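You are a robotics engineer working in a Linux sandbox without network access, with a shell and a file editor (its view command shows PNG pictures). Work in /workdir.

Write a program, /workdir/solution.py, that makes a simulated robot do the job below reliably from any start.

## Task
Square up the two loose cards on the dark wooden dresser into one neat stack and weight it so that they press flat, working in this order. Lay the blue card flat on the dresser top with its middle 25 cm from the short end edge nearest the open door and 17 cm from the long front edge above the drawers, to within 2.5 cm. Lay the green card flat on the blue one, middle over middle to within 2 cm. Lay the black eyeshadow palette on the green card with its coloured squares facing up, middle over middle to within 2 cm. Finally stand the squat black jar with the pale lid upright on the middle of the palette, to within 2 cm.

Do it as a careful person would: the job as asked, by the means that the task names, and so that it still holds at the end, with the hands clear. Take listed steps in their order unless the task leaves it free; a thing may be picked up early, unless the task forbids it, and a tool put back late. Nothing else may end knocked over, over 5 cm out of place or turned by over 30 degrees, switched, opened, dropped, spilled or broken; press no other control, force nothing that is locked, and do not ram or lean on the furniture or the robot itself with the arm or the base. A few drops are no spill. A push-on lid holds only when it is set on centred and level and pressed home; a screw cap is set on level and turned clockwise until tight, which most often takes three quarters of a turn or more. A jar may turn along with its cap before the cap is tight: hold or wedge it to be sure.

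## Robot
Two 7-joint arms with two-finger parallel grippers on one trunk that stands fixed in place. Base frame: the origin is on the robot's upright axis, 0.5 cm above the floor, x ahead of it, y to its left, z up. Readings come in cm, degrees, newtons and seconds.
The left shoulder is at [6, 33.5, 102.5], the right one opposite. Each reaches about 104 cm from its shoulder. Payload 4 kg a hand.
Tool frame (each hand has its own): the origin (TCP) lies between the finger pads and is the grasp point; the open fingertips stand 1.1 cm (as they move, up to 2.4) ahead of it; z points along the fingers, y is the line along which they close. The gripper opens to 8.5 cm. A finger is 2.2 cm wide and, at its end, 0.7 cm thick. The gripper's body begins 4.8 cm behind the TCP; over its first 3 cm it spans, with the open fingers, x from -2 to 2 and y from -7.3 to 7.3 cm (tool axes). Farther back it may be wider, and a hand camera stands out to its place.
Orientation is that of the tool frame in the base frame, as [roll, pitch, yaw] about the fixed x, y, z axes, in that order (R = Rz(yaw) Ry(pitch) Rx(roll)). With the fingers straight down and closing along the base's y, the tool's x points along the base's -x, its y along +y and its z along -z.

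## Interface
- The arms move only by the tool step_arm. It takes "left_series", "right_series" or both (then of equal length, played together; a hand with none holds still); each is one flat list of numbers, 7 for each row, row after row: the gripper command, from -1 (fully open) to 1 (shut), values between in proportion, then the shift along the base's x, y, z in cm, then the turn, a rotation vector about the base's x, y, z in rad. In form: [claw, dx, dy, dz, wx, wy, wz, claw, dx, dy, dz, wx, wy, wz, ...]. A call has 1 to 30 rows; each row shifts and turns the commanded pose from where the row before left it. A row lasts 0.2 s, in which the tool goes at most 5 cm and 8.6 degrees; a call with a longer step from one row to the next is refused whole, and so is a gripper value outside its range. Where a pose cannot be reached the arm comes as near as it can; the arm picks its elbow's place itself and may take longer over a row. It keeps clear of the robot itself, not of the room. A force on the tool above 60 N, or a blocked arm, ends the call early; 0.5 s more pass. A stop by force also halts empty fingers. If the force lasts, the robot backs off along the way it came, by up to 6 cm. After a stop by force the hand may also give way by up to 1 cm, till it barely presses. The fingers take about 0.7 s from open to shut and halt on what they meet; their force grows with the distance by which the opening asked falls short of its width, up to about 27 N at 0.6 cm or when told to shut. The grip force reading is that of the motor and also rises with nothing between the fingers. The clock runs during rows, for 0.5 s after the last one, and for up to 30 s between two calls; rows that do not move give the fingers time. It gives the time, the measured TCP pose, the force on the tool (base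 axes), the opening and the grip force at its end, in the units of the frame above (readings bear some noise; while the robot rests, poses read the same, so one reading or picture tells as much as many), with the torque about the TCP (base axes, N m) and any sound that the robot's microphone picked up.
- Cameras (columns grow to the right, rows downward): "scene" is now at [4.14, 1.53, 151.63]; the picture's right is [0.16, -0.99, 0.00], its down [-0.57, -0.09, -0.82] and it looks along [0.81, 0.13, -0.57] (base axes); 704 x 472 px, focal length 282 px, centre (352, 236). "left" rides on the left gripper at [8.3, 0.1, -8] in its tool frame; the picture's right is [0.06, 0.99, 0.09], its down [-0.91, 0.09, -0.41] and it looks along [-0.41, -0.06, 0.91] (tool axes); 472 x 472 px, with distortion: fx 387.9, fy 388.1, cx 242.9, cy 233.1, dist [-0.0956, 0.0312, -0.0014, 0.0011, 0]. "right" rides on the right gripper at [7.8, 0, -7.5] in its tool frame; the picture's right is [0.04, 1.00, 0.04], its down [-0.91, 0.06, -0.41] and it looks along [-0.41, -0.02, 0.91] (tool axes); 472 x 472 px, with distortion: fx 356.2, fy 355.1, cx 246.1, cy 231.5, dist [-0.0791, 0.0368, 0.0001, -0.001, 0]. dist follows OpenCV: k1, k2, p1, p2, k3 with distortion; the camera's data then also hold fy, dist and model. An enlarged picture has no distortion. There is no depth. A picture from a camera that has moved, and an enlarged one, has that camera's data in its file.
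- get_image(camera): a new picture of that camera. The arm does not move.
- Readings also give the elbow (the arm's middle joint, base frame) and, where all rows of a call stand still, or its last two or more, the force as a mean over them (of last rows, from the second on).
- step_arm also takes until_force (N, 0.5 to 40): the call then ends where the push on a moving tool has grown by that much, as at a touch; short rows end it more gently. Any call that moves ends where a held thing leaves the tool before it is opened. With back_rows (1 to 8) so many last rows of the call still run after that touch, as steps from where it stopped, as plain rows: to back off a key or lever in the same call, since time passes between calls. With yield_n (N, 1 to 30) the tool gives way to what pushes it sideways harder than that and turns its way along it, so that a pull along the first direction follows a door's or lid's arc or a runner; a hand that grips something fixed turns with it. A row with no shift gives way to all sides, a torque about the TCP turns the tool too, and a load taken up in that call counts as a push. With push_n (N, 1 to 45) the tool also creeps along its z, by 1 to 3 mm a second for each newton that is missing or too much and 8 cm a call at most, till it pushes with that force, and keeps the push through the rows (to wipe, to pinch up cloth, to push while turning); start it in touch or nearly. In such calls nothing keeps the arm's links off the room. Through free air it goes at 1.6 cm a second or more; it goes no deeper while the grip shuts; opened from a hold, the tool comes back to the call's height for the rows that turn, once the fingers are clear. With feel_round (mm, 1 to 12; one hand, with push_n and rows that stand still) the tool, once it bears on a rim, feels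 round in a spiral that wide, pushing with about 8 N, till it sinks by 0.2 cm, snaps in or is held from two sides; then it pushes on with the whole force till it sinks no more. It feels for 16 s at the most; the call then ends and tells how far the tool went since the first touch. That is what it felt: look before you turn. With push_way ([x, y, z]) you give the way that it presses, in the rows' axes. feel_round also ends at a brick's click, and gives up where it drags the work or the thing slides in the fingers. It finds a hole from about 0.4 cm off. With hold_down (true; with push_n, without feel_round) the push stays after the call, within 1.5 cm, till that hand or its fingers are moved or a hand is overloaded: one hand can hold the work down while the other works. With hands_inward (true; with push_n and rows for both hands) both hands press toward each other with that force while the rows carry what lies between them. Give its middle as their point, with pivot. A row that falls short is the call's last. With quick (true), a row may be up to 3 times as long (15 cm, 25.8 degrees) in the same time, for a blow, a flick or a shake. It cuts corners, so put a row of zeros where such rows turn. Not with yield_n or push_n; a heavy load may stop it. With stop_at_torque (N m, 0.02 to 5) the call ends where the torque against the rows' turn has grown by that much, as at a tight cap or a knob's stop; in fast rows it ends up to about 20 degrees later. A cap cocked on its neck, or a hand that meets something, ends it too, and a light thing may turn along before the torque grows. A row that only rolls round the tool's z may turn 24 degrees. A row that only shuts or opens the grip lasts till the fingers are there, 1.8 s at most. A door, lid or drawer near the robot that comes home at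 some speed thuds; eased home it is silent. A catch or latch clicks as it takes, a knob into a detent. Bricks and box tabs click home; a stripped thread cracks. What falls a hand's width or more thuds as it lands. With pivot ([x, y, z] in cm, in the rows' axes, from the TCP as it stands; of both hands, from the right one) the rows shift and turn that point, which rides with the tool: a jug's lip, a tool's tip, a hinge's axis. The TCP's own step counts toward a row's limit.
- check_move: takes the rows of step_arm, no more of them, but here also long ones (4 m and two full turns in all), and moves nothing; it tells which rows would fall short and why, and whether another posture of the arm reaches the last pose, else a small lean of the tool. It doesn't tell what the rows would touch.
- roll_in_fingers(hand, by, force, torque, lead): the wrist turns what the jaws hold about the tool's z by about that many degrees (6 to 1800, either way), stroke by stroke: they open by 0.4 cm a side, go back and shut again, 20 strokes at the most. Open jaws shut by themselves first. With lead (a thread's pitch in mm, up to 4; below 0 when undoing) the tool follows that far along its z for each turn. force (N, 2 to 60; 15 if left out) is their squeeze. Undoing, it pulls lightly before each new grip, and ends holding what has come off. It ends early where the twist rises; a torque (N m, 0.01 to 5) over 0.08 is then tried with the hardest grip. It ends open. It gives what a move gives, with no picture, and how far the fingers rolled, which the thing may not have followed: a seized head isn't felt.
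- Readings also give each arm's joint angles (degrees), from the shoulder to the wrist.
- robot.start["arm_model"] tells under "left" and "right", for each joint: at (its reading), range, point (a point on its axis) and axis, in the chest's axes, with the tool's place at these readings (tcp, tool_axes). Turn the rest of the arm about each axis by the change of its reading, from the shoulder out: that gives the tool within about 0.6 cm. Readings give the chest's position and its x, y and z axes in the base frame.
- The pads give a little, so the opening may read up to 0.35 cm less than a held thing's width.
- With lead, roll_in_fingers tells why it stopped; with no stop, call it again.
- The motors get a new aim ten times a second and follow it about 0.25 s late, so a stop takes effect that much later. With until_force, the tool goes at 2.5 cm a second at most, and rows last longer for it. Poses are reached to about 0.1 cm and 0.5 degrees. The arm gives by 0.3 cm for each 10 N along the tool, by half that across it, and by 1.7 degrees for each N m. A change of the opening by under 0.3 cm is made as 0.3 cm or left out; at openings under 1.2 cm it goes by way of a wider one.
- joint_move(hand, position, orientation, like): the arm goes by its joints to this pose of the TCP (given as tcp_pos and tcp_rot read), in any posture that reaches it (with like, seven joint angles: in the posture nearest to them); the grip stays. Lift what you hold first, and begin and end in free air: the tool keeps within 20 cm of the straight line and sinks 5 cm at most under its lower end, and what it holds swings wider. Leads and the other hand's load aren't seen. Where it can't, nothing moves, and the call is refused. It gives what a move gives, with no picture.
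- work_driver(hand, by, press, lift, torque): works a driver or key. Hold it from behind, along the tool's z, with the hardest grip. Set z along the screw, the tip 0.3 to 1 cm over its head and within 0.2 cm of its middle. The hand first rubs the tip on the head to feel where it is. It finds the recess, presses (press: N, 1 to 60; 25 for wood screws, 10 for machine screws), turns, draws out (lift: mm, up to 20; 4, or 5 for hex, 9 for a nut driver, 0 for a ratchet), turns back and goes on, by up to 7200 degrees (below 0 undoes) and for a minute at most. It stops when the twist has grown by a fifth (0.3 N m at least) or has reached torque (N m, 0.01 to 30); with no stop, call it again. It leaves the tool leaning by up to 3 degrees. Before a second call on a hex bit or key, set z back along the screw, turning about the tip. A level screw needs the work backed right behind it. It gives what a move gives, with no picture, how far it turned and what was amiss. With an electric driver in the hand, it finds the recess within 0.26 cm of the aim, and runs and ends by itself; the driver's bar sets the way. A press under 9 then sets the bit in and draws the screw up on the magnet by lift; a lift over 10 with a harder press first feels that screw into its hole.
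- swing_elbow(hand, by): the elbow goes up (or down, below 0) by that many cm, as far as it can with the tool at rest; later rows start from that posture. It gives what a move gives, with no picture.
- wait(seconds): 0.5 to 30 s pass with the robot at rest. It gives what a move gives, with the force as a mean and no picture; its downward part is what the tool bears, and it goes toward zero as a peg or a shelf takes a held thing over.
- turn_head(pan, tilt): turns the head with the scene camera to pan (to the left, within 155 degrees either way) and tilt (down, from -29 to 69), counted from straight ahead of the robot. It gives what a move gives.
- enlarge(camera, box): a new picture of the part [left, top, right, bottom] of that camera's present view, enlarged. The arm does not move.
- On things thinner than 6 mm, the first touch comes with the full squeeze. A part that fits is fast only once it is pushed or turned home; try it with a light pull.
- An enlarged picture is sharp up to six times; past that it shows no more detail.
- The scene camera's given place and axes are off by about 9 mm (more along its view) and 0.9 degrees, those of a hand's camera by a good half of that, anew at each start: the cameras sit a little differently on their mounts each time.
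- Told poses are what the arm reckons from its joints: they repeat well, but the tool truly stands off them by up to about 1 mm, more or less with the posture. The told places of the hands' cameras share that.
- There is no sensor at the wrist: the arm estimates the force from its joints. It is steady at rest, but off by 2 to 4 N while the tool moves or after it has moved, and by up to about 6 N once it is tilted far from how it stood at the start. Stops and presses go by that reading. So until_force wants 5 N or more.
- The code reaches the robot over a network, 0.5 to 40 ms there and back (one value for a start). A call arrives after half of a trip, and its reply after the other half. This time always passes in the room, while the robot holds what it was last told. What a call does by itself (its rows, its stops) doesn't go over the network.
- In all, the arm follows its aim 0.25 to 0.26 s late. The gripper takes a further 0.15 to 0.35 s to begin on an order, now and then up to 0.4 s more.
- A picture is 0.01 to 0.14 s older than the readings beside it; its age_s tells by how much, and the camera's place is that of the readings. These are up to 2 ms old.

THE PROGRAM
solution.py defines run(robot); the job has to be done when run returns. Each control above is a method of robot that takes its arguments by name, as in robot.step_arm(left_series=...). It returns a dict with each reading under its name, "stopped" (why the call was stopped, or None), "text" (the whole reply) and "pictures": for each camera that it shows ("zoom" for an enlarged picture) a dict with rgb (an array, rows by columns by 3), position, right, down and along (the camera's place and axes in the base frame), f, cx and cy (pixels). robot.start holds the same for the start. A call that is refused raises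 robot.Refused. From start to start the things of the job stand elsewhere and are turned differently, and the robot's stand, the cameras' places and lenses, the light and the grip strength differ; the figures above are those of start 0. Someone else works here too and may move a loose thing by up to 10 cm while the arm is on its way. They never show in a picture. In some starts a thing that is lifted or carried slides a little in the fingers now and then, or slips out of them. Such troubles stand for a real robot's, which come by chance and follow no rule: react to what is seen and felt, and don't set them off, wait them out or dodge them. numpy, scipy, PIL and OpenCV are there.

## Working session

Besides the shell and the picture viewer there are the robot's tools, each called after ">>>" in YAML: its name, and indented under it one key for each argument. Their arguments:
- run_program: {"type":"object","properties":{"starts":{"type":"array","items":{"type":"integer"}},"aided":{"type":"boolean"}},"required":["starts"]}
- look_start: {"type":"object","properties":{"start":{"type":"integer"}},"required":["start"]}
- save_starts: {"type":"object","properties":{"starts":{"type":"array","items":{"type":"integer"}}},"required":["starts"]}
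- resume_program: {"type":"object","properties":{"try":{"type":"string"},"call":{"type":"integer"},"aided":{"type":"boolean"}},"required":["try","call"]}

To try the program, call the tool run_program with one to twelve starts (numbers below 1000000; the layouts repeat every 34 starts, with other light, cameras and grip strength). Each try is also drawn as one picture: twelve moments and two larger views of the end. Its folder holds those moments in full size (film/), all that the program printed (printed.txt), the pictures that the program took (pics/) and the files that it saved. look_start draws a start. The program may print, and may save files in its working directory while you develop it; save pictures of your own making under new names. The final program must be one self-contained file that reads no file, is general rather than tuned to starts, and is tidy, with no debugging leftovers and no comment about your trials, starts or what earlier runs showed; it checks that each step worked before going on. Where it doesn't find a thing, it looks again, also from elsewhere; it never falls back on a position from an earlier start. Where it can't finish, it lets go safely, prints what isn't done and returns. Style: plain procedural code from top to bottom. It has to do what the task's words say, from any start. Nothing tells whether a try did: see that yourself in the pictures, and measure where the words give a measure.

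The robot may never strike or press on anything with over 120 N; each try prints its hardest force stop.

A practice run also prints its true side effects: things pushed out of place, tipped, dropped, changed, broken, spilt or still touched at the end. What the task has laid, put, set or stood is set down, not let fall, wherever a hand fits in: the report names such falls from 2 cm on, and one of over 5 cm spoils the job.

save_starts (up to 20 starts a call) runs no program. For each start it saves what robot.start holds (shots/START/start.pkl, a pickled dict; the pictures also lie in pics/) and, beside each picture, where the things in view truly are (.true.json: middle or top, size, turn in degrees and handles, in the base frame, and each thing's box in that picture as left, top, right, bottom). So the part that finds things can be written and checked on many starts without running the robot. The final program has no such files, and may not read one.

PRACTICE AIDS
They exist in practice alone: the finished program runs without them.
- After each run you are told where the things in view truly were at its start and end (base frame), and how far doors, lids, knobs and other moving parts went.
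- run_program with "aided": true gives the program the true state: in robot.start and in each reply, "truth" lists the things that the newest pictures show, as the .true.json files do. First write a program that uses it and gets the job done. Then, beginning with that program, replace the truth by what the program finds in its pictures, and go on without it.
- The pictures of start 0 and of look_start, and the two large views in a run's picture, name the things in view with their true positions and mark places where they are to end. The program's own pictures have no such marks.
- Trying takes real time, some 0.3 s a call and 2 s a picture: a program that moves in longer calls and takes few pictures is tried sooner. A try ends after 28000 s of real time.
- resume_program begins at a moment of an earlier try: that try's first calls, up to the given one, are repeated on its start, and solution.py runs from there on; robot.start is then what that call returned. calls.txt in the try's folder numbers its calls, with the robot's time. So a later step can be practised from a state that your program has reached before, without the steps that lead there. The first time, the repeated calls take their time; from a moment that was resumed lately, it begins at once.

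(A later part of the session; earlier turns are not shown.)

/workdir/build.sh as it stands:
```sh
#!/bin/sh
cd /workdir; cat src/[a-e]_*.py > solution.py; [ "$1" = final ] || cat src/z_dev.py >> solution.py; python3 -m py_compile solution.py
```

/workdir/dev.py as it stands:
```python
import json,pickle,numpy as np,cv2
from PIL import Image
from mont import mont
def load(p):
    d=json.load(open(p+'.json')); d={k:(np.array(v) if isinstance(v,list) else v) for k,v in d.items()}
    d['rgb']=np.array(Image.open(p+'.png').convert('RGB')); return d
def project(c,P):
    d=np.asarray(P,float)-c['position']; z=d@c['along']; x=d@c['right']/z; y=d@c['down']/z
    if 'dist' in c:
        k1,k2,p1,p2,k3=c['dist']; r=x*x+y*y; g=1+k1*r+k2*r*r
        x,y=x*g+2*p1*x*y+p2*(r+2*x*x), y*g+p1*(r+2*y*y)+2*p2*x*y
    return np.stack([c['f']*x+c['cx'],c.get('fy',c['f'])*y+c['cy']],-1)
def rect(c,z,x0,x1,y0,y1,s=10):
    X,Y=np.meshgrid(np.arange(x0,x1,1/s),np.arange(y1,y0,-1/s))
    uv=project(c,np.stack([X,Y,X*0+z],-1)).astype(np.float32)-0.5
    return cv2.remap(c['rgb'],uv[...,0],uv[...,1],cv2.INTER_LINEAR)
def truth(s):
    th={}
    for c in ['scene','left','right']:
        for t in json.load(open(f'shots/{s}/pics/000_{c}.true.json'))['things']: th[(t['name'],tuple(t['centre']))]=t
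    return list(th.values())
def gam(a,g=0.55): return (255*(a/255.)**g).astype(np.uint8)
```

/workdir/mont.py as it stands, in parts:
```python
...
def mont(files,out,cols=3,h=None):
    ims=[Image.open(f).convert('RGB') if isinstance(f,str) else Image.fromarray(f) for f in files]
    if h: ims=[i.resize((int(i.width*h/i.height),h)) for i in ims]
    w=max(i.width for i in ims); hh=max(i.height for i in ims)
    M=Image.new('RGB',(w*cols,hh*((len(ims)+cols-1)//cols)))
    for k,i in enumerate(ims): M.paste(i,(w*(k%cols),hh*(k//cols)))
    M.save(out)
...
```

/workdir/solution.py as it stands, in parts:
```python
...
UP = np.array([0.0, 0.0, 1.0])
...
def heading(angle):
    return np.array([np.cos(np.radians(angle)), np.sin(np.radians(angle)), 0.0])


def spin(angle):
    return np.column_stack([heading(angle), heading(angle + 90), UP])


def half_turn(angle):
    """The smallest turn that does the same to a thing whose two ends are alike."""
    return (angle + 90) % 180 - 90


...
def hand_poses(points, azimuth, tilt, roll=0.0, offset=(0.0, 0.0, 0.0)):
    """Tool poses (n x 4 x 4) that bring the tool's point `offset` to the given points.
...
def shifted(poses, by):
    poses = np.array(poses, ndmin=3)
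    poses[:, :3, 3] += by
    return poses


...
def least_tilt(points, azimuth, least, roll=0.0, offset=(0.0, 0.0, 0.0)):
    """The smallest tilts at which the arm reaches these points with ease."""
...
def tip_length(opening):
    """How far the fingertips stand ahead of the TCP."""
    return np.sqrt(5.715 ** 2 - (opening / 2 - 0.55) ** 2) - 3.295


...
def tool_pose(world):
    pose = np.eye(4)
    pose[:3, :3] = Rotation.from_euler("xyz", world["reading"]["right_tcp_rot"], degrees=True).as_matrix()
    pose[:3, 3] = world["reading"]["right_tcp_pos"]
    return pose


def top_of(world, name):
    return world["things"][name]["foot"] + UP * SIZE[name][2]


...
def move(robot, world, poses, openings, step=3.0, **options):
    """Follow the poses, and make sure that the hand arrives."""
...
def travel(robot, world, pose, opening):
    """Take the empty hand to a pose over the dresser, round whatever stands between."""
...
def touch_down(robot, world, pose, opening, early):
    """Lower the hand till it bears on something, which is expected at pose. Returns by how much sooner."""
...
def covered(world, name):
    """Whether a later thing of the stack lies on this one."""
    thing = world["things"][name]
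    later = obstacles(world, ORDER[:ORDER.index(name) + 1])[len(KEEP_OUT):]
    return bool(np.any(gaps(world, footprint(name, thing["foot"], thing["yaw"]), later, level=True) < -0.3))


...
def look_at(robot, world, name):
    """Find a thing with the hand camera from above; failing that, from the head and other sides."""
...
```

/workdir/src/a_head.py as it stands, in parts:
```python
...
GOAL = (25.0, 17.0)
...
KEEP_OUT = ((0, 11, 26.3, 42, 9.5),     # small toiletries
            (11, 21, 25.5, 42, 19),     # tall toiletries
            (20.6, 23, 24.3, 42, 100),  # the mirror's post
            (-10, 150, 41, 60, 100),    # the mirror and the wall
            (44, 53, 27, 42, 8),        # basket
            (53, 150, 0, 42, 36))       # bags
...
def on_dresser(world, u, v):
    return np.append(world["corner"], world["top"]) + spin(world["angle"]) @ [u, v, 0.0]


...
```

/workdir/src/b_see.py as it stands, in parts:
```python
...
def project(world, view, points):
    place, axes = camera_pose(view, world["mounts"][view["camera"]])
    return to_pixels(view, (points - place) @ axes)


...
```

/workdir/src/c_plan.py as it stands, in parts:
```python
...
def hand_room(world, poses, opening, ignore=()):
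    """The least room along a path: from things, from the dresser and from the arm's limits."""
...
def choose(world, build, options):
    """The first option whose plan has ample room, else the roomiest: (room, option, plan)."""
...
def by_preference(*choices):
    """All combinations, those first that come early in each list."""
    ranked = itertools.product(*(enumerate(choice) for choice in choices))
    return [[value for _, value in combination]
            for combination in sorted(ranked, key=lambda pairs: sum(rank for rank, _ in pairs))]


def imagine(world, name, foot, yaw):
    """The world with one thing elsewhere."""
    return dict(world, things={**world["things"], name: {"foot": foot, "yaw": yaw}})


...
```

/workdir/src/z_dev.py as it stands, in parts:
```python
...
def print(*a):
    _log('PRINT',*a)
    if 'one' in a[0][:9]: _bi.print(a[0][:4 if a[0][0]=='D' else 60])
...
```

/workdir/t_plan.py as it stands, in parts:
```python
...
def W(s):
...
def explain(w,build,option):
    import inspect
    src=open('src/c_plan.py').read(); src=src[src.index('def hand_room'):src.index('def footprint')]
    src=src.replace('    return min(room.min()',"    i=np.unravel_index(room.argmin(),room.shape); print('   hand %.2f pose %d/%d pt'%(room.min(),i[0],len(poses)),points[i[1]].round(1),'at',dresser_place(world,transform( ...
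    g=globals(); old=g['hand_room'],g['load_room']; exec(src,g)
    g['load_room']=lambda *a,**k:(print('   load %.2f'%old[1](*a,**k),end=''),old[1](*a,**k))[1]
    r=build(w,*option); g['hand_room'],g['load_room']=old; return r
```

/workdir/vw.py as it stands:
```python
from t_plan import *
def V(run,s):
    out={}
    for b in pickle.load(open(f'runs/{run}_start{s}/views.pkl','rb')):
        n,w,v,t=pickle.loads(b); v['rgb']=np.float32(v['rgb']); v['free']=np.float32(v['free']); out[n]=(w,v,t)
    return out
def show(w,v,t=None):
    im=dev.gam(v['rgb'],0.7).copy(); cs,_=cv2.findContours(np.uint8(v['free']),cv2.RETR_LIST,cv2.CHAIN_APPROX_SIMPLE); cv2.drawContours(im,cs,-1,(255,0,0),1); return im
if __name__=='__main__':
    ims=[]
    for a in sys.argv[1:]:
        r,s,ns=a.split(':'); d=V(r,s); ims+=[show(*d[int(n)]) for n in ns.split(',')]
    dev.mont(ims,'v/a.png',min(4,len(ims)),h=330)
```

```bash
cd /workdir && cat > d.py <<'EOF'
from t_plan import *
w=W(1); g=on_dresser(w,*GOAL); w=imagine(w,'blue',g,28.)
f,y=on_dresser(w,1.2,19),w['angle']+25
O=by_preference(['green'], [f], [y], (0, 15, -15, 30, -30, -50), (0, 3, -3, 7, -7, 12, -12, 20, -20),((0.0, 1.0), (0.35, 1.0), (0.0, 0.55), (0.6, 1.0)), (1, -1), (14, 30))
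r,o,_=choose(w,plan_stroke,O); print(round(r,2),o[3:],[i for i,x in enumerate(O) if x[3:]==o[3:]]); explain(w,plan_stroke,o); explain(w,plan_stroke,O[0])
for sk in (0,10,18): print(sk); explain(w,plan_overhang,[sk,19])
EOF
python3 d.py
```

```text
0.54 [30, 0, (0.0, 1.0), -1, 14] [80]
   load 1.10   hand 0.54 pose 6/24 pt [  6.    3.2 -14.7] at [10.4 23.  18.5] box [16.  33.8 19. ] reach 70.0 j [67. 46.] tilt 24
   hand 0.61 pose 0/1 pt [1.1 5.  1.1] at [12.1 24.9  5.6] box [16.  33.8 19. ] reach 70.3 j [58. 12.] tilt 24
   load 1.10   hand -0.86 pose 6/24 pt [ 8.7  0.  -9.3] at [ 9.5 27.1 14.5] box [16.  33.8 19. ] reach 70.0 j [68. 30.] tilt 23
   hand -0.86 pose 0/1 pt [ 8.7  0.  -9.3] at [ 9.5 27.1 18. ] box [16.  33.8 19. ] reach 70.3 j [61. 28.] tilt 23
0
   hand 4.83 pose 10/11 pt [-1.1 -1.5 -1.4] at [-4.8 17.9 -1.5] box [75. 21.  0.] reach 82.5 j [110.  18.] tilt 90
   hand 4.73 pose 2/9 pt [-1.5 -2.2 -1.4] at [-4.6 17.5  1.1] box [75. 21.  0.] reach 80.8 j [105.  18.] tilt 77
10
   hand 4.50 pose 10/11 pt [-2.  -3.2 -1.5] at [-4.5 16.  -3.2] box [75. 21.  0.] reach 75.9 j [104.  19.] tilt 90
   hand 4.33 pose 1/9 pt [-2.  -1.7 -1.4] at [-4.3 16.   0.2] box [75. 21.  0.] reach 75.0 j [96. 24.] tilt 83
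18
   hand 4.03 pose 10/11 pt [-2.  -3.2 -1.5] at [-4.  15.3 -3.2] box [75. 21.  0.] reach 70.6 j [107.  37.] tilt 90
   hand 3.87 pose 1/9 pt [-2.  -1.7 -1.4] at [-3.9 15.3  0.2] box [75. 21.  0.] reach 70.3 j [99. 37.] tilt 83
```

>>> run_program:
  starts: [11,41,46,47,48,49]
  aided: true

```text
start 11: the program ran to its end; ended at 248 s after 134 calls; force stops 0; side effects: none; picture: runs/016_start11/film.png
truly, at the start (base frame, cm): expired card middle [67.8, -7.3, 78.2], turned -137.0 degrees; expired card middle [75.5, -0.8, 78.2], turned -142.0 degrees; eyeshadow palette middle [77.4, -32.1, 78.8], turned -143.0 degrees; body butter jar middle [66.4, -17.5, 81.5], turned -126.0 degrees; lid middle [66.4, -17.5, 84.6], turned -126.0 degrees
truly, at the end (base frame, cm): expired card middle [83.8, -19.7, 78.2], turned -75.0 degrees; expired card middle [83.7, -20.0, 78.3], turned -74.0 degrees; eyeshadow palette middle [83.8, -19.8, 79.0], turned -164.0 degrees; body butter jar middle [83.9, -19.9, 83.0], turned -130.0 degrees
truly, parts that move: dresser top left drawer slides from 0 (shut) to 306 (open) mm: 0 at the start, 0 to 0 on the way, 0 at the end; dresser middle left drawer slides from 0 (shut) to 306 (open) mm: 0 at the start, 0 to 0 on the way, 0 at the end
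Done
goal [ 83.4 -20.4  78.2]

start 41: the program ran to its end; ended at 246 s after 124 calls; force stops 0; side effects: none; picture: runs/016_start41/film.png
truly, at the start (base frame, cm): expired card middle [70.5, 8.9, 78.0], turned -132.0 degrees; expired card middle [74.8, 13.9, 78.0], turned -125.0 degrees; eyeshadow palette middle [87.1, -13.2, 78.6], turned -124.0 degrees; body butter jar middle [70.9, -3.6, 81.4], turned -132.0 degrees; lid middle [70.9, -3.6, 84.4], turned -132.0 degrees; lipstick middle [83.4, 17.2, 82.6], turned -119.0 degrees; lipstick pouch middle [82.8, 16.6, 80.9], turned -119.0 degrees; shower cap middle [85.9, 27.0, 82.6], turned -128.0 degrees; hair tint bowl middle [86.2, 27.1, 80.8], turned -128.0 degrees; body lotion tube middle [91.0, 16.2, 87.2], turned -134.0 degrees
truly, at the end (base frame, cm): expired card middle [86.6, -2.5, 78.0], turned -61.0 degrees; expired card middle [86.6, -2.5, 78.1], turned -61.0 degrees; eyeshadow palette middle [86.7, -2.4, 78.8], turned -151.0 degrees; body butter jar middle [86.8, -2.5, 82.9], turned -136.0 degrees
truly, parts that move: dresser top left drawer slides from 0 (shut) to 306 (open) mm: 0 at the start, 0 to 0 on the way, 0 at the end; dresser middle left drawer slides from 0 (shut) to 306 (open) mm: 0 at the start, 0 to 0 on the way, 0 at the end
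Done
goal [86.6 -2.8 78. ]

start 46: the program ran to its end; ended at 189 s after 99 calls; force stops 0; side effects: none; picture: runs/016_start46/film.png
truly, at the start (base frame, cm): expired card middle [70.7, 4.3, 78.5], turned -134.0 degrees; expired card middle [74.5, 11.8, 78.5], turned -130.0 degrees; eyeshadow palette middle [87.3, -16.7, 79.1], turned -134.0 degrees; body butter jar middle [70.5, -8.6, 81.9], turned -118.0 degrees; lid middle [70.5, -8.6, 84.9], turned -118.0 degrees
truly, at the end (base frame, cm): expired card middle [85.9, -5.5, 78.5], turned -53.0 degrees; expired card middle [85.9, -6.1, 78.6], turned -52.0 degrees; eyeshadow palette middle [85.8, -6.0, 79.3], turned -142.0 degrees; body butter jar middle [85.9, -6.1, 83.4], turned -120.0 degrees
truly, parts that move: dresser top left drawer slides from 0 (shut) to 306 (open) mm: 0 at the start, 0 to 0 on the way, 0 at the end; dresser middle left drawer slides from 0 (shut) to 306 (open) mm: 0 at the start, 0 to 0 on the way, 0 at the end
Done
goal [86.4 -6.4 78.5]

start 47: the program ran to its end; ended at 248 s after 146 calls; force stops 0; side effects: none; picture: runs/016_start47/film.png
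truly, at the start (base frame, cm): expired card middle [65.2, 0.0, 77.4], turned -140.0 degrees; expired card middle [70.4, 3.6, 77.4], turned -133.0 degrees; eyeshadow palette middle [74.6, -23.6, 78.0], turned -140.0 degrees; body butter jar middle [63.0, -14.0, 80.7], turned -156.0 degrees; lid middle [63.0, -14.0, 83.8], turned -156.0 degrees; lipstick middle [76.8, 8.8, 82.0], turned -133.0 degrees; lipstick pouch middle [76.1, 8.3, 80.2], turned -133.0 degrees; body lotion tube middle [83.9, 2.2, 86.6], turned -131.0 degrees; shower cap middle [83.5, 15.2, 82.0], turned -137.0 degrees; hair tint bowl middle [83.8, 15.3, 80.1], turned -137.0 degrees
truly, at the end (base frame, cm): expired card middle [79.6, -13.9, 77.4], turned -65.0 degrees; expired card middle [79.4, -14.0, 77.5], turned -65.0 degrees; eyeshadow palette middle [79.5, -14.0, 78.2], turned -156.0 degrees; body butter jar middle [79.6, -14.0, 82.2], turned -160.0 degrees
truly, parts that move: dresser top left drawer slides from 0 (shut) to 306 (open) mm: 0 at the start, 0 to 0 on the way, 0 at the end; dresser middle left drawer slides from 0 (shut) to 306 (open) mm: 0 at the start, 0 to 0 on the way, 0 at the end
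Done
goal [ 79.7 -14.2  77.3]

start 48: the program ran to its end; ended at 259 s after 133 calls; force stops 0; side effects: none; picture: runs/016_start48/film.png
truly, at the start (base frame, cm): expired card middle [68.5, 10.4, 77.6], turned -131.0 degrees; expired card middle [72.2, 16.3, 77.6], turned -132.0 degrees; eyeshadow palette middle [85.8, -10.6, 78.2], turned -133.0 degrees; body butter jar middle [67.9, -0.8, 80.9], turned -118.0 degrees; lid middle [67.9, -0.8, 84.0], turned -118.0 degrees; lipstick middle [78.7, 21.0, 82.2], turned -104.0 degrees; lipstick pouch middle [78.3, 20.3, 80.4], turned -104.0 degrees; shower cap middle [85.0, 28.4, 82.2], turned -131.0 degrees; hair tint bowl middle [85.3, 28.5, 80.3], turned -131.0 degrees
truly, at the end (base frame, cm): expired card middle [83.4, -0.5, 77.6], turned -67.0 degrees; expired card middle [83.4, -0.4, 77.7], turned -67.0 degrees; eyeshadow palette middle [83.4, -0.5, 78.4], turned -157.0 degrees; body butter jar middle [83.5, -0.5, 82.4], turned -122.0 degrees
truly, parts that move: dresser top left drawer slides from 0 (shut) to 306 (open) mm: 0 at the start, 0 to 0 on the way, 0 at the end; dresser middle left drawer slides from 0 (shut) to 306 (open) mm: 0 at the start, 0 to 0 on the way, 0 at the end
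Done
goal [84.  -1.3 77.5]

start 49: the program ran to its end; ended at 239 s after 134 calls; force stops 0; side effects: none; picture: runs/016_start49/film.png
truly, at the start (base frame, cm): expired card middle [66.3, -1.6, 78.3], turned -135.0 degrees; expired card middle [72.9, 2.8, 78.3], turned -138.0 degrees; eyeshadow palette middle [84.6, -20.9, 78.9], turned -138.0 degrees; body butter jar middle [62.7, -14.0, 81.6], turned -145.0 degrees; lid middle [62.7, -14.0, 84.7], turned -145.0 degrees; lipstick middle [80.5, 4.5, 82.9], turned -136.0 degrees; lipstick pouch middle [79.8, 4.1, 81.1], turned -136.0 degrees
truly, at the end (base frame, cm): expired card middle [80.8, -15.3, 78.3], turned 140.0 degrees; expired card middle [80.8, -15.6, 78.4], turned -40.0 degrees; eyeshadow palette middle [80.9, -15.6, 79.1], turned -129.0 degrees; body butter jar middle [81.0, -15.7, 83.1], turned -151.0 degrees; lid middle [81.0, -15.7, 86.2], turned -151.0 degrees
truly, parts that move: dresser top left drawer slides from 0 (shut) to 306 (open) mm: 0 at the start, 0 to 0 on the way, 0 at the end; dresser middle left drawer slides from 0 (shut) to 306 (open) mm: 0 at the start, 0 to 0 on the way, 0 at the end
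Done
goal [ 80.5 -15.7  78.2]
```

```bash
cd /workdir && python3 lg.py 016
```

```text
11 | #24 blue: the blue is not where it was.; drawer [ 33.02  12.6  -15.86]
41 | drawer [ 32.88  12.73 -15.95]
46 | drawer [ 33.1   12.55 -15.94]
47 | #38 blue: the palette had to be set aside.; #107 palette: stopped in row 7 (right hand): the held thing left the tool; the commanded pose i; drawer [ 33.01  12.71 -15.84]
48 | #24 blue: the blue is not where it was.; drawer [ 33.1   12.89 -15.93]
49 | #39 blue: the palette had to be set aside.; drawer [ 32.92  12.55 -15.91]
```

```bash
cd /workdir && python3 lg.py 016 47 105 112 | sed 's/exp\[[^]]*\] [-0-9]*\/90//g' | cut -c1-150; python3 lg.py 016 11 22 24| cut -c1-110;  python3 lg.py 016 48 22 24 | cut -c1-110; grep -h "^107" runs/016_start47/calls.txt | cut -c1-50,400-; python3 vw.py 016:11:24 016:48:24
```

```text
#105 193.5 1 [80.28 -27.64 79.9] F [-1.0 0.6 -0.2] w 6.01 64.4 
#106 194.2 1 [80.29 -27.64 79.9] F [-1.0 1.5 -1.1] w 6.01 63.9 
#107 196.3 12 [79.94 -21.15 81.76] F [0.6 -0.1 -0.9] w 0.0 18.6 7 : the held thing left the tool; the commanded pose is now the measured one 
PRINT Trying the palette again: 7 : the held thing left the tool; the commanded pose is now the measured one.
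#108 197.4 1 [79.94 -21.14 81.78] F [-0.6 -0.3 -1.0] w 2.0 0.0 
#109 198.8 4 [77.08 -21.64 91.26] F [-0.9 -1.2 -0.7] w 2.0 0.1 
#110 200.2 2 [78.81 -14.64 93.34] F [-1.1 1.0 -0.1] w 8.48 0.0 
#111 get_image   eye[79.9 -23.3 78.0] -159/0 bod[63.0 -14.0 80.7] -156/0
 find right palette r13 ok score 0.81 [ 79.94 -23.34 77.5 ] 20.5 sup 1.00 seen 0.88 sc 0.990 
#112 201.8 3 [79.57 -23.78 95.14] F [-1.5 -0.7 0.7] w 8.48 0.0 
#22 47.4 2 [69.34 -7.99 91.69] F [-0.1 -1.6 -1.0] w 8.51 0.0 
#23 51.0 8 ['until_force'] [69.32 -8.0 84.17] F [-1.4 -0.1 0.1] w 8.51 0.2 
#24 get_image exp[71.8 -10.8 78.2] -138/90 exp[75.5 -0.8 78.2] -142/90 eye[77.4 -32.1 78.8] -143/0 bod[66.4 -1
 find right blue r2 NONE score 0.53 [69.81 -8.54 78.15] 132.1 sup 0.50 seen 1.00 sc 1.002 
PRINT Trying the blue again: the blue is not where it was.
#22 59.5 2 [69.89 9.56 91.16] F [-0.6 -0.7 -0.1] w 8.53 0.1 
#23 63.1 8 ['until_force'] [69.9 9.81 83.46] F [0.1 0.0 0.4] w 8.53 0.2 
#24 get_image exp[71.1 8.7 77.6] -131/90 exp[72.2 16.3 77.6] -132/90 eye[85.8 -10.6 78.2] -133/0 bod[67.9 -0.8
 find right blue r2 ok score 0.65 [70.09 9.55 77.49] 138.6 sup 0.60 seen 1.00 sc 1.011 
PRINT Trying the blue again: the blue is not where it was.
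107 196.3 s step_arm
```

```bash
cd /workdir && cp solution.py good_016.py
cat > x_sq.py <<'EOF'

_lp=lay_path
def lay_path(target,azimuth,depth): return _lp(target+(3.5*heading(azimuth)+1.0*heading(azimuth-90))*_OFF[0],azimuth,depth)
_OFF=[0]
_pg=place_green
def place_green(robot, world):
    if not covered(world,'blue'):
        _OFF[0]=1
        try: return _pg(robot,world)
        finally: _OFF[0]=0
    out=[]
    def state(tag):
        look_at(robot,world,'green')
        T=[t for t in robot.get_image(camera='right')['truth'] if t['name']=='expired card']
        out.append(tag+' '+' '.join('%s/%d'%((np.subtract(t['centre'],b0)@spin(y0))[:2].round(1),half_turn(t['yaw']+90-y0)) for t in T))
    b0=world['things']['blue']['foot']; y0=half_turn(world['things']['blue']['yaw']); state('laid')
    for tag,lead,way,push in (('edgepull',5.3,-2.5,5),('freeend',3.7,2,9),('light',3.7,-1,4),('edgepush',-6,3,5),('freeend',3.0,-2,9),('mid',0,-1.5,9)):
        b=world['things']['green']; y=half_turn(b['yaw']); top=top_of(world,'green'); op=3.0
        edge=(-1.1,0.0,tip_length(op)); pts=np.array([top+(lead+k*way)*heading(y) for k in (0,1)]); az=np.array([y,y])
        P=hand_poses(pts,az,least_tilt(pts,az,35,0.,edge).max(),0.0,edge)
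        travel(robot,world,shifted(P[0],5*UP)[0],op); move(robot,world,shifted(P[0],UP),op); touch_down(robot,world,P[0],op,.5)
        P=shifted(P,(tool_pose(world)[2,3]-P[0,2,3])*UP)
        move(robot,world,[P[0]]*3+list(P),op,.3,push_n=push,push_way=[0,0,-1])
        move(robot,world,shifted(P[-1],5*UP),op); state(tag)
    _bi.print('; '.join(out))
    raise SystemExit
_r2=run
def run(robot):
    try: _r2(robot)
    except SystemExit: pass
EOF
./build.sh; cat x_sq.py >> solution.py
```

```text
(no output)
```

>>> run_program:
  starts: [11,46,1]
  aided: true

```text
start 11: the program ran to its end; ended at 299 s after 174 calls; force stops 1, the hardest at 60 N; side effects: none; picture: runs/017_start11/film.png
truly, at the start (base frame, cm): expired card middle [67.8, -7.3, 78.2], turned -137.0 degrees; expired card middle [75.5, -0.8, 78.2], turned -142.0 degrees; eyeshadow palette middle [77.4, -32.1, 78.8], turned -143.0 degrees; body butter jar middle [66.4, -17.5, 81.5], turned -126.0 degrees; lid middle [66.4, -17.5, 84.6], turned -126.0 degrees
truly, at the end (base frame, cm): expired card middle [83.8, -19.9, 78.2], turned -78.0 degrees; expired card middle [86.4, -20.4, 78.3], turned -78.0 degrees; eyeshadow palette middle [77.4, -32.1, 78.8], turned -143.0 degrees; body butter jar middle [66.4, -17.5, 81.5], turned -126.0 degrees; body lotion tube middle [87.2, -6.5, 87.4], turned -99.0 degrees; lid middle [66.4, -17.5, 84.6], turned -126.0 degrees; lipstick middle [82.2, 2.6, 82.8], turned -138.0 degrees; lipstick pouch middle [81.4, 2.2, 81.0], turned -138.0 degrees; cloth basket middle [108.8, -29.4, 81.7], turned -140.0 degrees; shower cap middle [88.8, 8.6, 82.8], turned -140.0 degrees; hair tint bowl middle [89.1, 8.6, 80.9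], turned -140.0 degrees; dresser top left drawer middle [85.1, -29.4, 62.3], slid to 0.0 (shut 0.0, open 30.6); paper bag middle [102.9, -51.3, 95.8], turned -140.0 degrees
truly, parts that move: dresser top left drawer slides from 0 (shut) to 306 (open) mm: 0 at the start, 0 to 0 on the way, 0 at the end; dresser middle left drawer slides from 0 (shut) to 306 (open) mm: 0 at the start, 0 to 0 on the way, 0 at the end
laid [-0.1  0. ]/0 [ 3.8 -1.1]/0; edgepull [-0.1  0. ]/0 [ 2.4 -1.1]/0; freeend [ 1.8 -0.1]/0 [ 4.3 -1.2]/0; light [0.8 0. ]/0 [ 3.3 -1.2]/0; edgepush [ 3.8 -0.1]/-1 [ 6.3 -1.2]/-1; freeend [ 1.9 -0. ]/-1 [ 4.5 -1.1]/-1; mid [0.5 0.1]/-1 [ 2.9 -1. ]/-1
goal [ 83.4 -20.4  78.2]

start 46: the program ran to its end; ended at 228 s after 136 calls; force stops 0; side effects: none; picture: runs/017_start46/film.png
truly, at the start (base frame, cm): expired card middle [70.7, 4.3, 78.5], turned -134.0 degrees; expired card middle [74.5, 11.8, 78.5], turned -130.0 degrees; eyeshadow palette middle [87.3, -16.7, 79.1], turned -134.0 degrees; body butter jar middle [70.5, -8.6, 81.9], turned -118.0 degrees; lid middle [70.5, -8.6, 84.9], turned -118.0 degrees
truly, at the end (base frame, cm): expired card middle [86.2, -6.3, 78.5], turned -51.0 degrees; expired card middle [88.4, -6.3, 78.6], turned -51.0 degrees; eyeshadow palette middle [87.3, -16.7, 79.1], turned -134.0 degrees; body butter jar middle [70.5, -8.6, 81.9], turned -118.0 degrees; lid middle [70.5, -8.6, 84.9], turned -118.0 degrees; lipstick middle [83.3, 11.0, 83.1], turned -76.0 degrees; lipstick pouch middle [83.3, 10.2, 81.4], turned -76.0 degrees; body lotion tube middle [92.8, 13.4, 87.7], turned -110.0 degrees; shower cap middle [86.4, 23.0, 83.1], turned -130.0 degrees; cloth basket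 middle [113.1, -10.7, 82.1], turned -130.0 degrees; dresser top left drawer middle [89.8, -15.0, 62.6], slid to 0.0 (shut 0.0, open 30.6); hair tint bowl middle [86.8, 23.1, 81.3], turned -130.0 degrees; paper bag middle [111.3, -33.3, 96.1], turned -130.0 degrees
truly, parts that move: dresser top left drawer slides from 0 (shut) to 306 (open) mm: 0 at the start, 0 to 0 on the way, 0 at the end; dresser middle left drawer slides from 0 (shut) to 306 (open) mm: 0 at the start, 0 to 0 on the way, 0 at the end
laid [-0.1 -0. ]/0 [ 3.2 -1.3]/0; edgepull [-0.1 -0. ]/0 [ 1.7 -1.3]/0; freeend [ 1.7 -0. ]/0 [ 3.4 -1.4]/0; light [0.6 0.1]/0 [ 2.3 -1.3]/0; edgepush [3.4 0. ]/0 [ 5.1 -1.3]/0; freeend [1.3 0. ]/0 [ 3.  -1.4]/0; mid [-0.2 -0.1]/0 [ 1.6 -1.5]/0
goal [86.4 -6.4 78.6]

start 1: the program ran to its end; ended at 262 s after 151 calls; force stops 0; side effects: none; picture: runs/017_start1/film.png
truly, at the start (base frame, cm): expired card middle [68.8, 5.9, 78.1], turned -130.0 degrees; expired card middle [73.9, 10.8, 78.1], turned -138.0 degrees; eyeshadow palette middle [81.1, -20.4, 78.7], turned -129.0 degrees; body butter jar middle [67.9, -5.9, 81.5], turned -118.0 degrees; lid middle [67.9, -5.9, 84.5], turned -118.0 degrees; lipstick middle [78.6, 16.4, 82.7], turned -103.0 degrees; lipstick pouch middle [78.3, 15.7, 81.0], turned -103.0 degrees; body lotion tube middle [86.8, 7.2, 87.3], turned -106.0 degrees; shower cap middle [85.5, 22.8, 82.7], turned -133.0 degrees; hair tint bowl middle [85.8, 22.9, 80.9], turned -133.0 degrees
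truly, at the end (base frame, cm): expired card middle [83.9, -6.7, 78.1], turned -62.0 degrees; expired card middle [85.7, -6.7, 78.2], turned -62.0 degrees; eyeshadow palette middle [81.1, -20.4, 78.7], turned -129.0 degrees; body butter jar middle [67.9, -5.9, 81.5], turned -118.0 degrees; body lotion tube middle [86.8, 7.2, 87.3], turned -106.0 degrees; lid middle [67.9, -5.9, 84.5], turned -118.0 degrees; lipstick middle [78.6, 16.4, 82.7], turned -103.0 degrees; lipstick pouch middle [78.3, 15.7, 81.0], turned -103.0 degrees; cloth basket middle [110.1, -12.5, 81.7], turned -133.0 degrees; dresser top left drawer middle [86.6, -15.4, 62.2], slid to 0.0 (shut 0.0, open 30.6); shower cap middle [85.5, 22.8, 82.7], turned -133.0 degrees; hair tint bowl middle [85.8, 22.9, 80.9], turned -133.0 degrees; paper bag middle [107.0, -34.9, 95.7], turned -133.0 degrees
truly, parts that move: dresser top left drawer slides from 0 (shut) to 306 (open) mm: 0 at the start, 0 to 0 on the way, 0 at the end; dresser middle left drawer slides from 0 (shut) to 306 (open) mm: 0 at the start, 0 to 0 on the way, 0 at the end
laid [ 0.2 -0.1]/0 [ 3.3 -1.1]/0; edgepull [ 0.2 -0.1]/0 [ 1.8 -1.1]/0; freeend [ 2.1 -0.3]/0 [ 3.7 -1.3]/0; light [ 1.  -0.3]/0 [ 2.6 -1.2]/0; edgepush [ 3.8 -0.3]/0 [ 5.4 -1.2]/0; freeend [ 2.  -0.3]/0 [ 3.5 -1.2]/0; mid [ 0.6 -0.2]/0 [ 2.1 -1.1]/0
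goal [83.5 -6.8 78.1]
```

```bash
cd /workdir && python3 lg.py 017 11; n=$(grep -m1 -E "60 N|above|limit" runs/017_start11/log.txt | grep -o "^#[0-9]*" | tr -d '#'); python3 lg.py 017 11 $((n-3)) $((n+3)) x y | cut -c1-165
```

```text
11 | #107 green: stopped in row 7 (right hand): the force on the tool passed its limit at 60 N (the ; drawer [ 33.02  12.6  -15.88]
#104 get_image exp[83.2 -20.1 78.2] -77/90 exp[87.3 -20.3 78.3] -77/90 eye[77.4 -32.1 78.8] -143/0 bod[66.4 -17.5 81.5] -126/0
 find right green r13 ok score 0.97 [ 87.33 -20.26 78.26] 13.1 sup 1.00 seen 1.00 sc 0.999 (0.3s)
#105 enlarge exp[83.2 -20.1 78.2] -77/90 exp[87.3 -20.3 78.3] -77/90 eye[77.4 -32.1 78.8] -143/0 bod[66.4 -17.5 81.5] -126/0
 find scene palette r1.5 ok score 0.95 [ 77.37 -31.93 78.18] 36.6 sup 1.00 seen 1.00 sc 0.987 (0.3s)
 find scene jar r1.5 ok score 0.96 [ 66.41 -17.46 78.18] 0.0 sup 1.00 seen 1.00 sc 1.001 (0.0s)
 find right palette r1.5 NONE score 0.07 (0.2s)
 find right palette r12 NONE score 0.25 (0.4s)
 find right jar r1.5 NONE score 0.00 (0.0s)
 find right jar r12 NONE score 0.37 (0.0s)
#106 get_image exp[83.2 -20.1 78.2] -77/90 exp[87.3 -20.3 78.3] -77/90 eye[77.4 -32.1 78.8] -143/0 bod[66.4 -17.5 81.5] -126/0
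 choose plan_detour 1.20 [5] (0.0s)
#107 step_arm 209.9 7 [] [91.5 -19.23 86.05] F [-1.0 -0.7 1.5] w 2.97 0.1 q [ -4 73 -50 37 56 48 -14] stopped in row 7 (right hand): the force on the tool passed its
PRINT Trying the green again: stopped in row 7 (right hand): the force on the tool passed its limit at 60 N (the readings are from after the stop); the commanded pos
#108 step_arm 211.1 1 [] [91.54 -19.28 86.18] F [1.0 -1.1 -0.4] w 4.95 0.0 q [ -4 73 -50 37 56 48 -14] {'stops so far': '1 the hardest at 60 N'}
#109 step_arm 212.4 3 [] [89.67 -19.49 92.15] F [-0.5 0.1 -0.6] w 4.95 0.0 q [ -5 67 -50 40 54 52 -15] {'stops so far': '1 the hardest at 60 N'}
#110 step_arm 213.5 2 [] [83.29 -19.2 93.17] F [-1.1 0.6 -0.1] w 8.51 0.1 q [ -1 64 -49 36 49 69 -17] {'stops so far': '1 the hardest at 60 N'}
```

```bash
cd /workdir && cat > d.py <<'EOF'
from vw import *
w,v,t=V('017',11)[106]; top=top_of(w,'green'); y=13.1; edge=(-1.1,0.0,tip_length(3.)); pts=np.array([top+5.3*heading(y)]); az=np.array([y])
P=shifted(hand_poses(pts,az,least_tilt(pts,az,35,0.,edge).max(),0.0,edge),5*UP); print(P[0,:3,3])
for op in (8.5,3): explain(w,lambda w:(globals().update(), __import__('t_plan').hand_room(w,P,op)),[])
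EOF
python3 d.py; grep -E "^#11[3-7]" runs/017_start11/log.txt | cut -c1-100
```

```text
#113 step_arm 215.8 1 [] [83.3, -19.15, 93.06] F [-0.9, -0.8, 0.1] w 8.51 0.0 q [ -2  64 -49  36  49
#114 get_image exp[83.2, -20.1, 78.2] -77/90 exp[87.3, -20.3, 78.3] -77/90 eye[77.4, -32.1, 78.8] -1
#115 enlarge exp[83.2, -20.1, 78.2] -77/90 exp[87.3, -20.3, 78.3] -77/90 eye[77.4, -32.1, 78.8] -143
#116 get_image exp[83.2, -20.1, 78.2] -77/90 exp[87.3, -20.3, 78.3] -77/90 eye[77.4, -32.1, 78.8] -1
#117 step_arm 219.3 7 [] [92.06, -19.21, 85.86] F [-0.5, -0.7, -1.4] w 3.0 0.1 q [ -3  74 -49  35  5Traceback (most recent call last):
  File "/workdir/d.py", line 2, in <module>
    w,v,t=V('017',11)[106]; top=top_of(w,'green'); y=13.1; edge=(-1.1,0.0,tip_length(3.)); pts=np.array([top+5.3*heading(y)]); az=np.array([y])
          ~~~~~~~~~~~^^^^^
KeyError: 106
```

```bash
cd /workdir && sed -i 's/\[106\]/[104]/' d.py && python3 d.py; cat > d2.py <<'EOF'
from vw import *
d=V('017',11); ims=[]
for n in (104,114):
    w,v,t=d[n]; im=show(w,v)
    for u0,u1,v0,v1,h in KEEP_OUT[1:3]:
        for z in (0,8):
            P=np.array([on_dresser(w,*q)+z*UP for q in((u0,v0+6),(u0,v0),(u1,v0),(u1,v0+6))]); cv2.polylines(im,[np.int32(np.column_stack(project(w,v,P)))],False,(0,255,0),1)
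    ims.append(im)
w,v,t=d[min(k for k in d if k>5 and d[k][1]['camera']=='scene')]; w=d[104][0]; im=dev.gam(v['rgb'],.5).copy()
for z in (0,8,16,24):
    u0,u1,v0=KEEP_OUT[2][:3]; P=np.array([on_dresser(w,*q)+z*UP for q in((u0,v0+6),(u0,v0),(u1,v0),(u1,v0+6))]); cv2.polylines(im,[np.int32(np.column_stack(project(w,v,P)))],False,(0,255,0),1)
dev.mont([ims[0],im],'v/a.png',2)
EOF
python3 d2.py
```

```text
[ 92.08288324 -19.11257248  85.89243687]
   hand -0.87 pose 0/1 pt [ 1.5 -7.3 -5.6] at [22.1 26.  13.2] box [ 21.8  33.2 100. ] reach 70.1 j [45.  8.] tilt 35
   hand -0.44 pose 0/1 pt [ 1.5 -6.7 -7.6] at [22.1 24.7 14.8] box [ 21.8  33.2 100. ] reach 70.1 j [45.  8.] tilt 35
```

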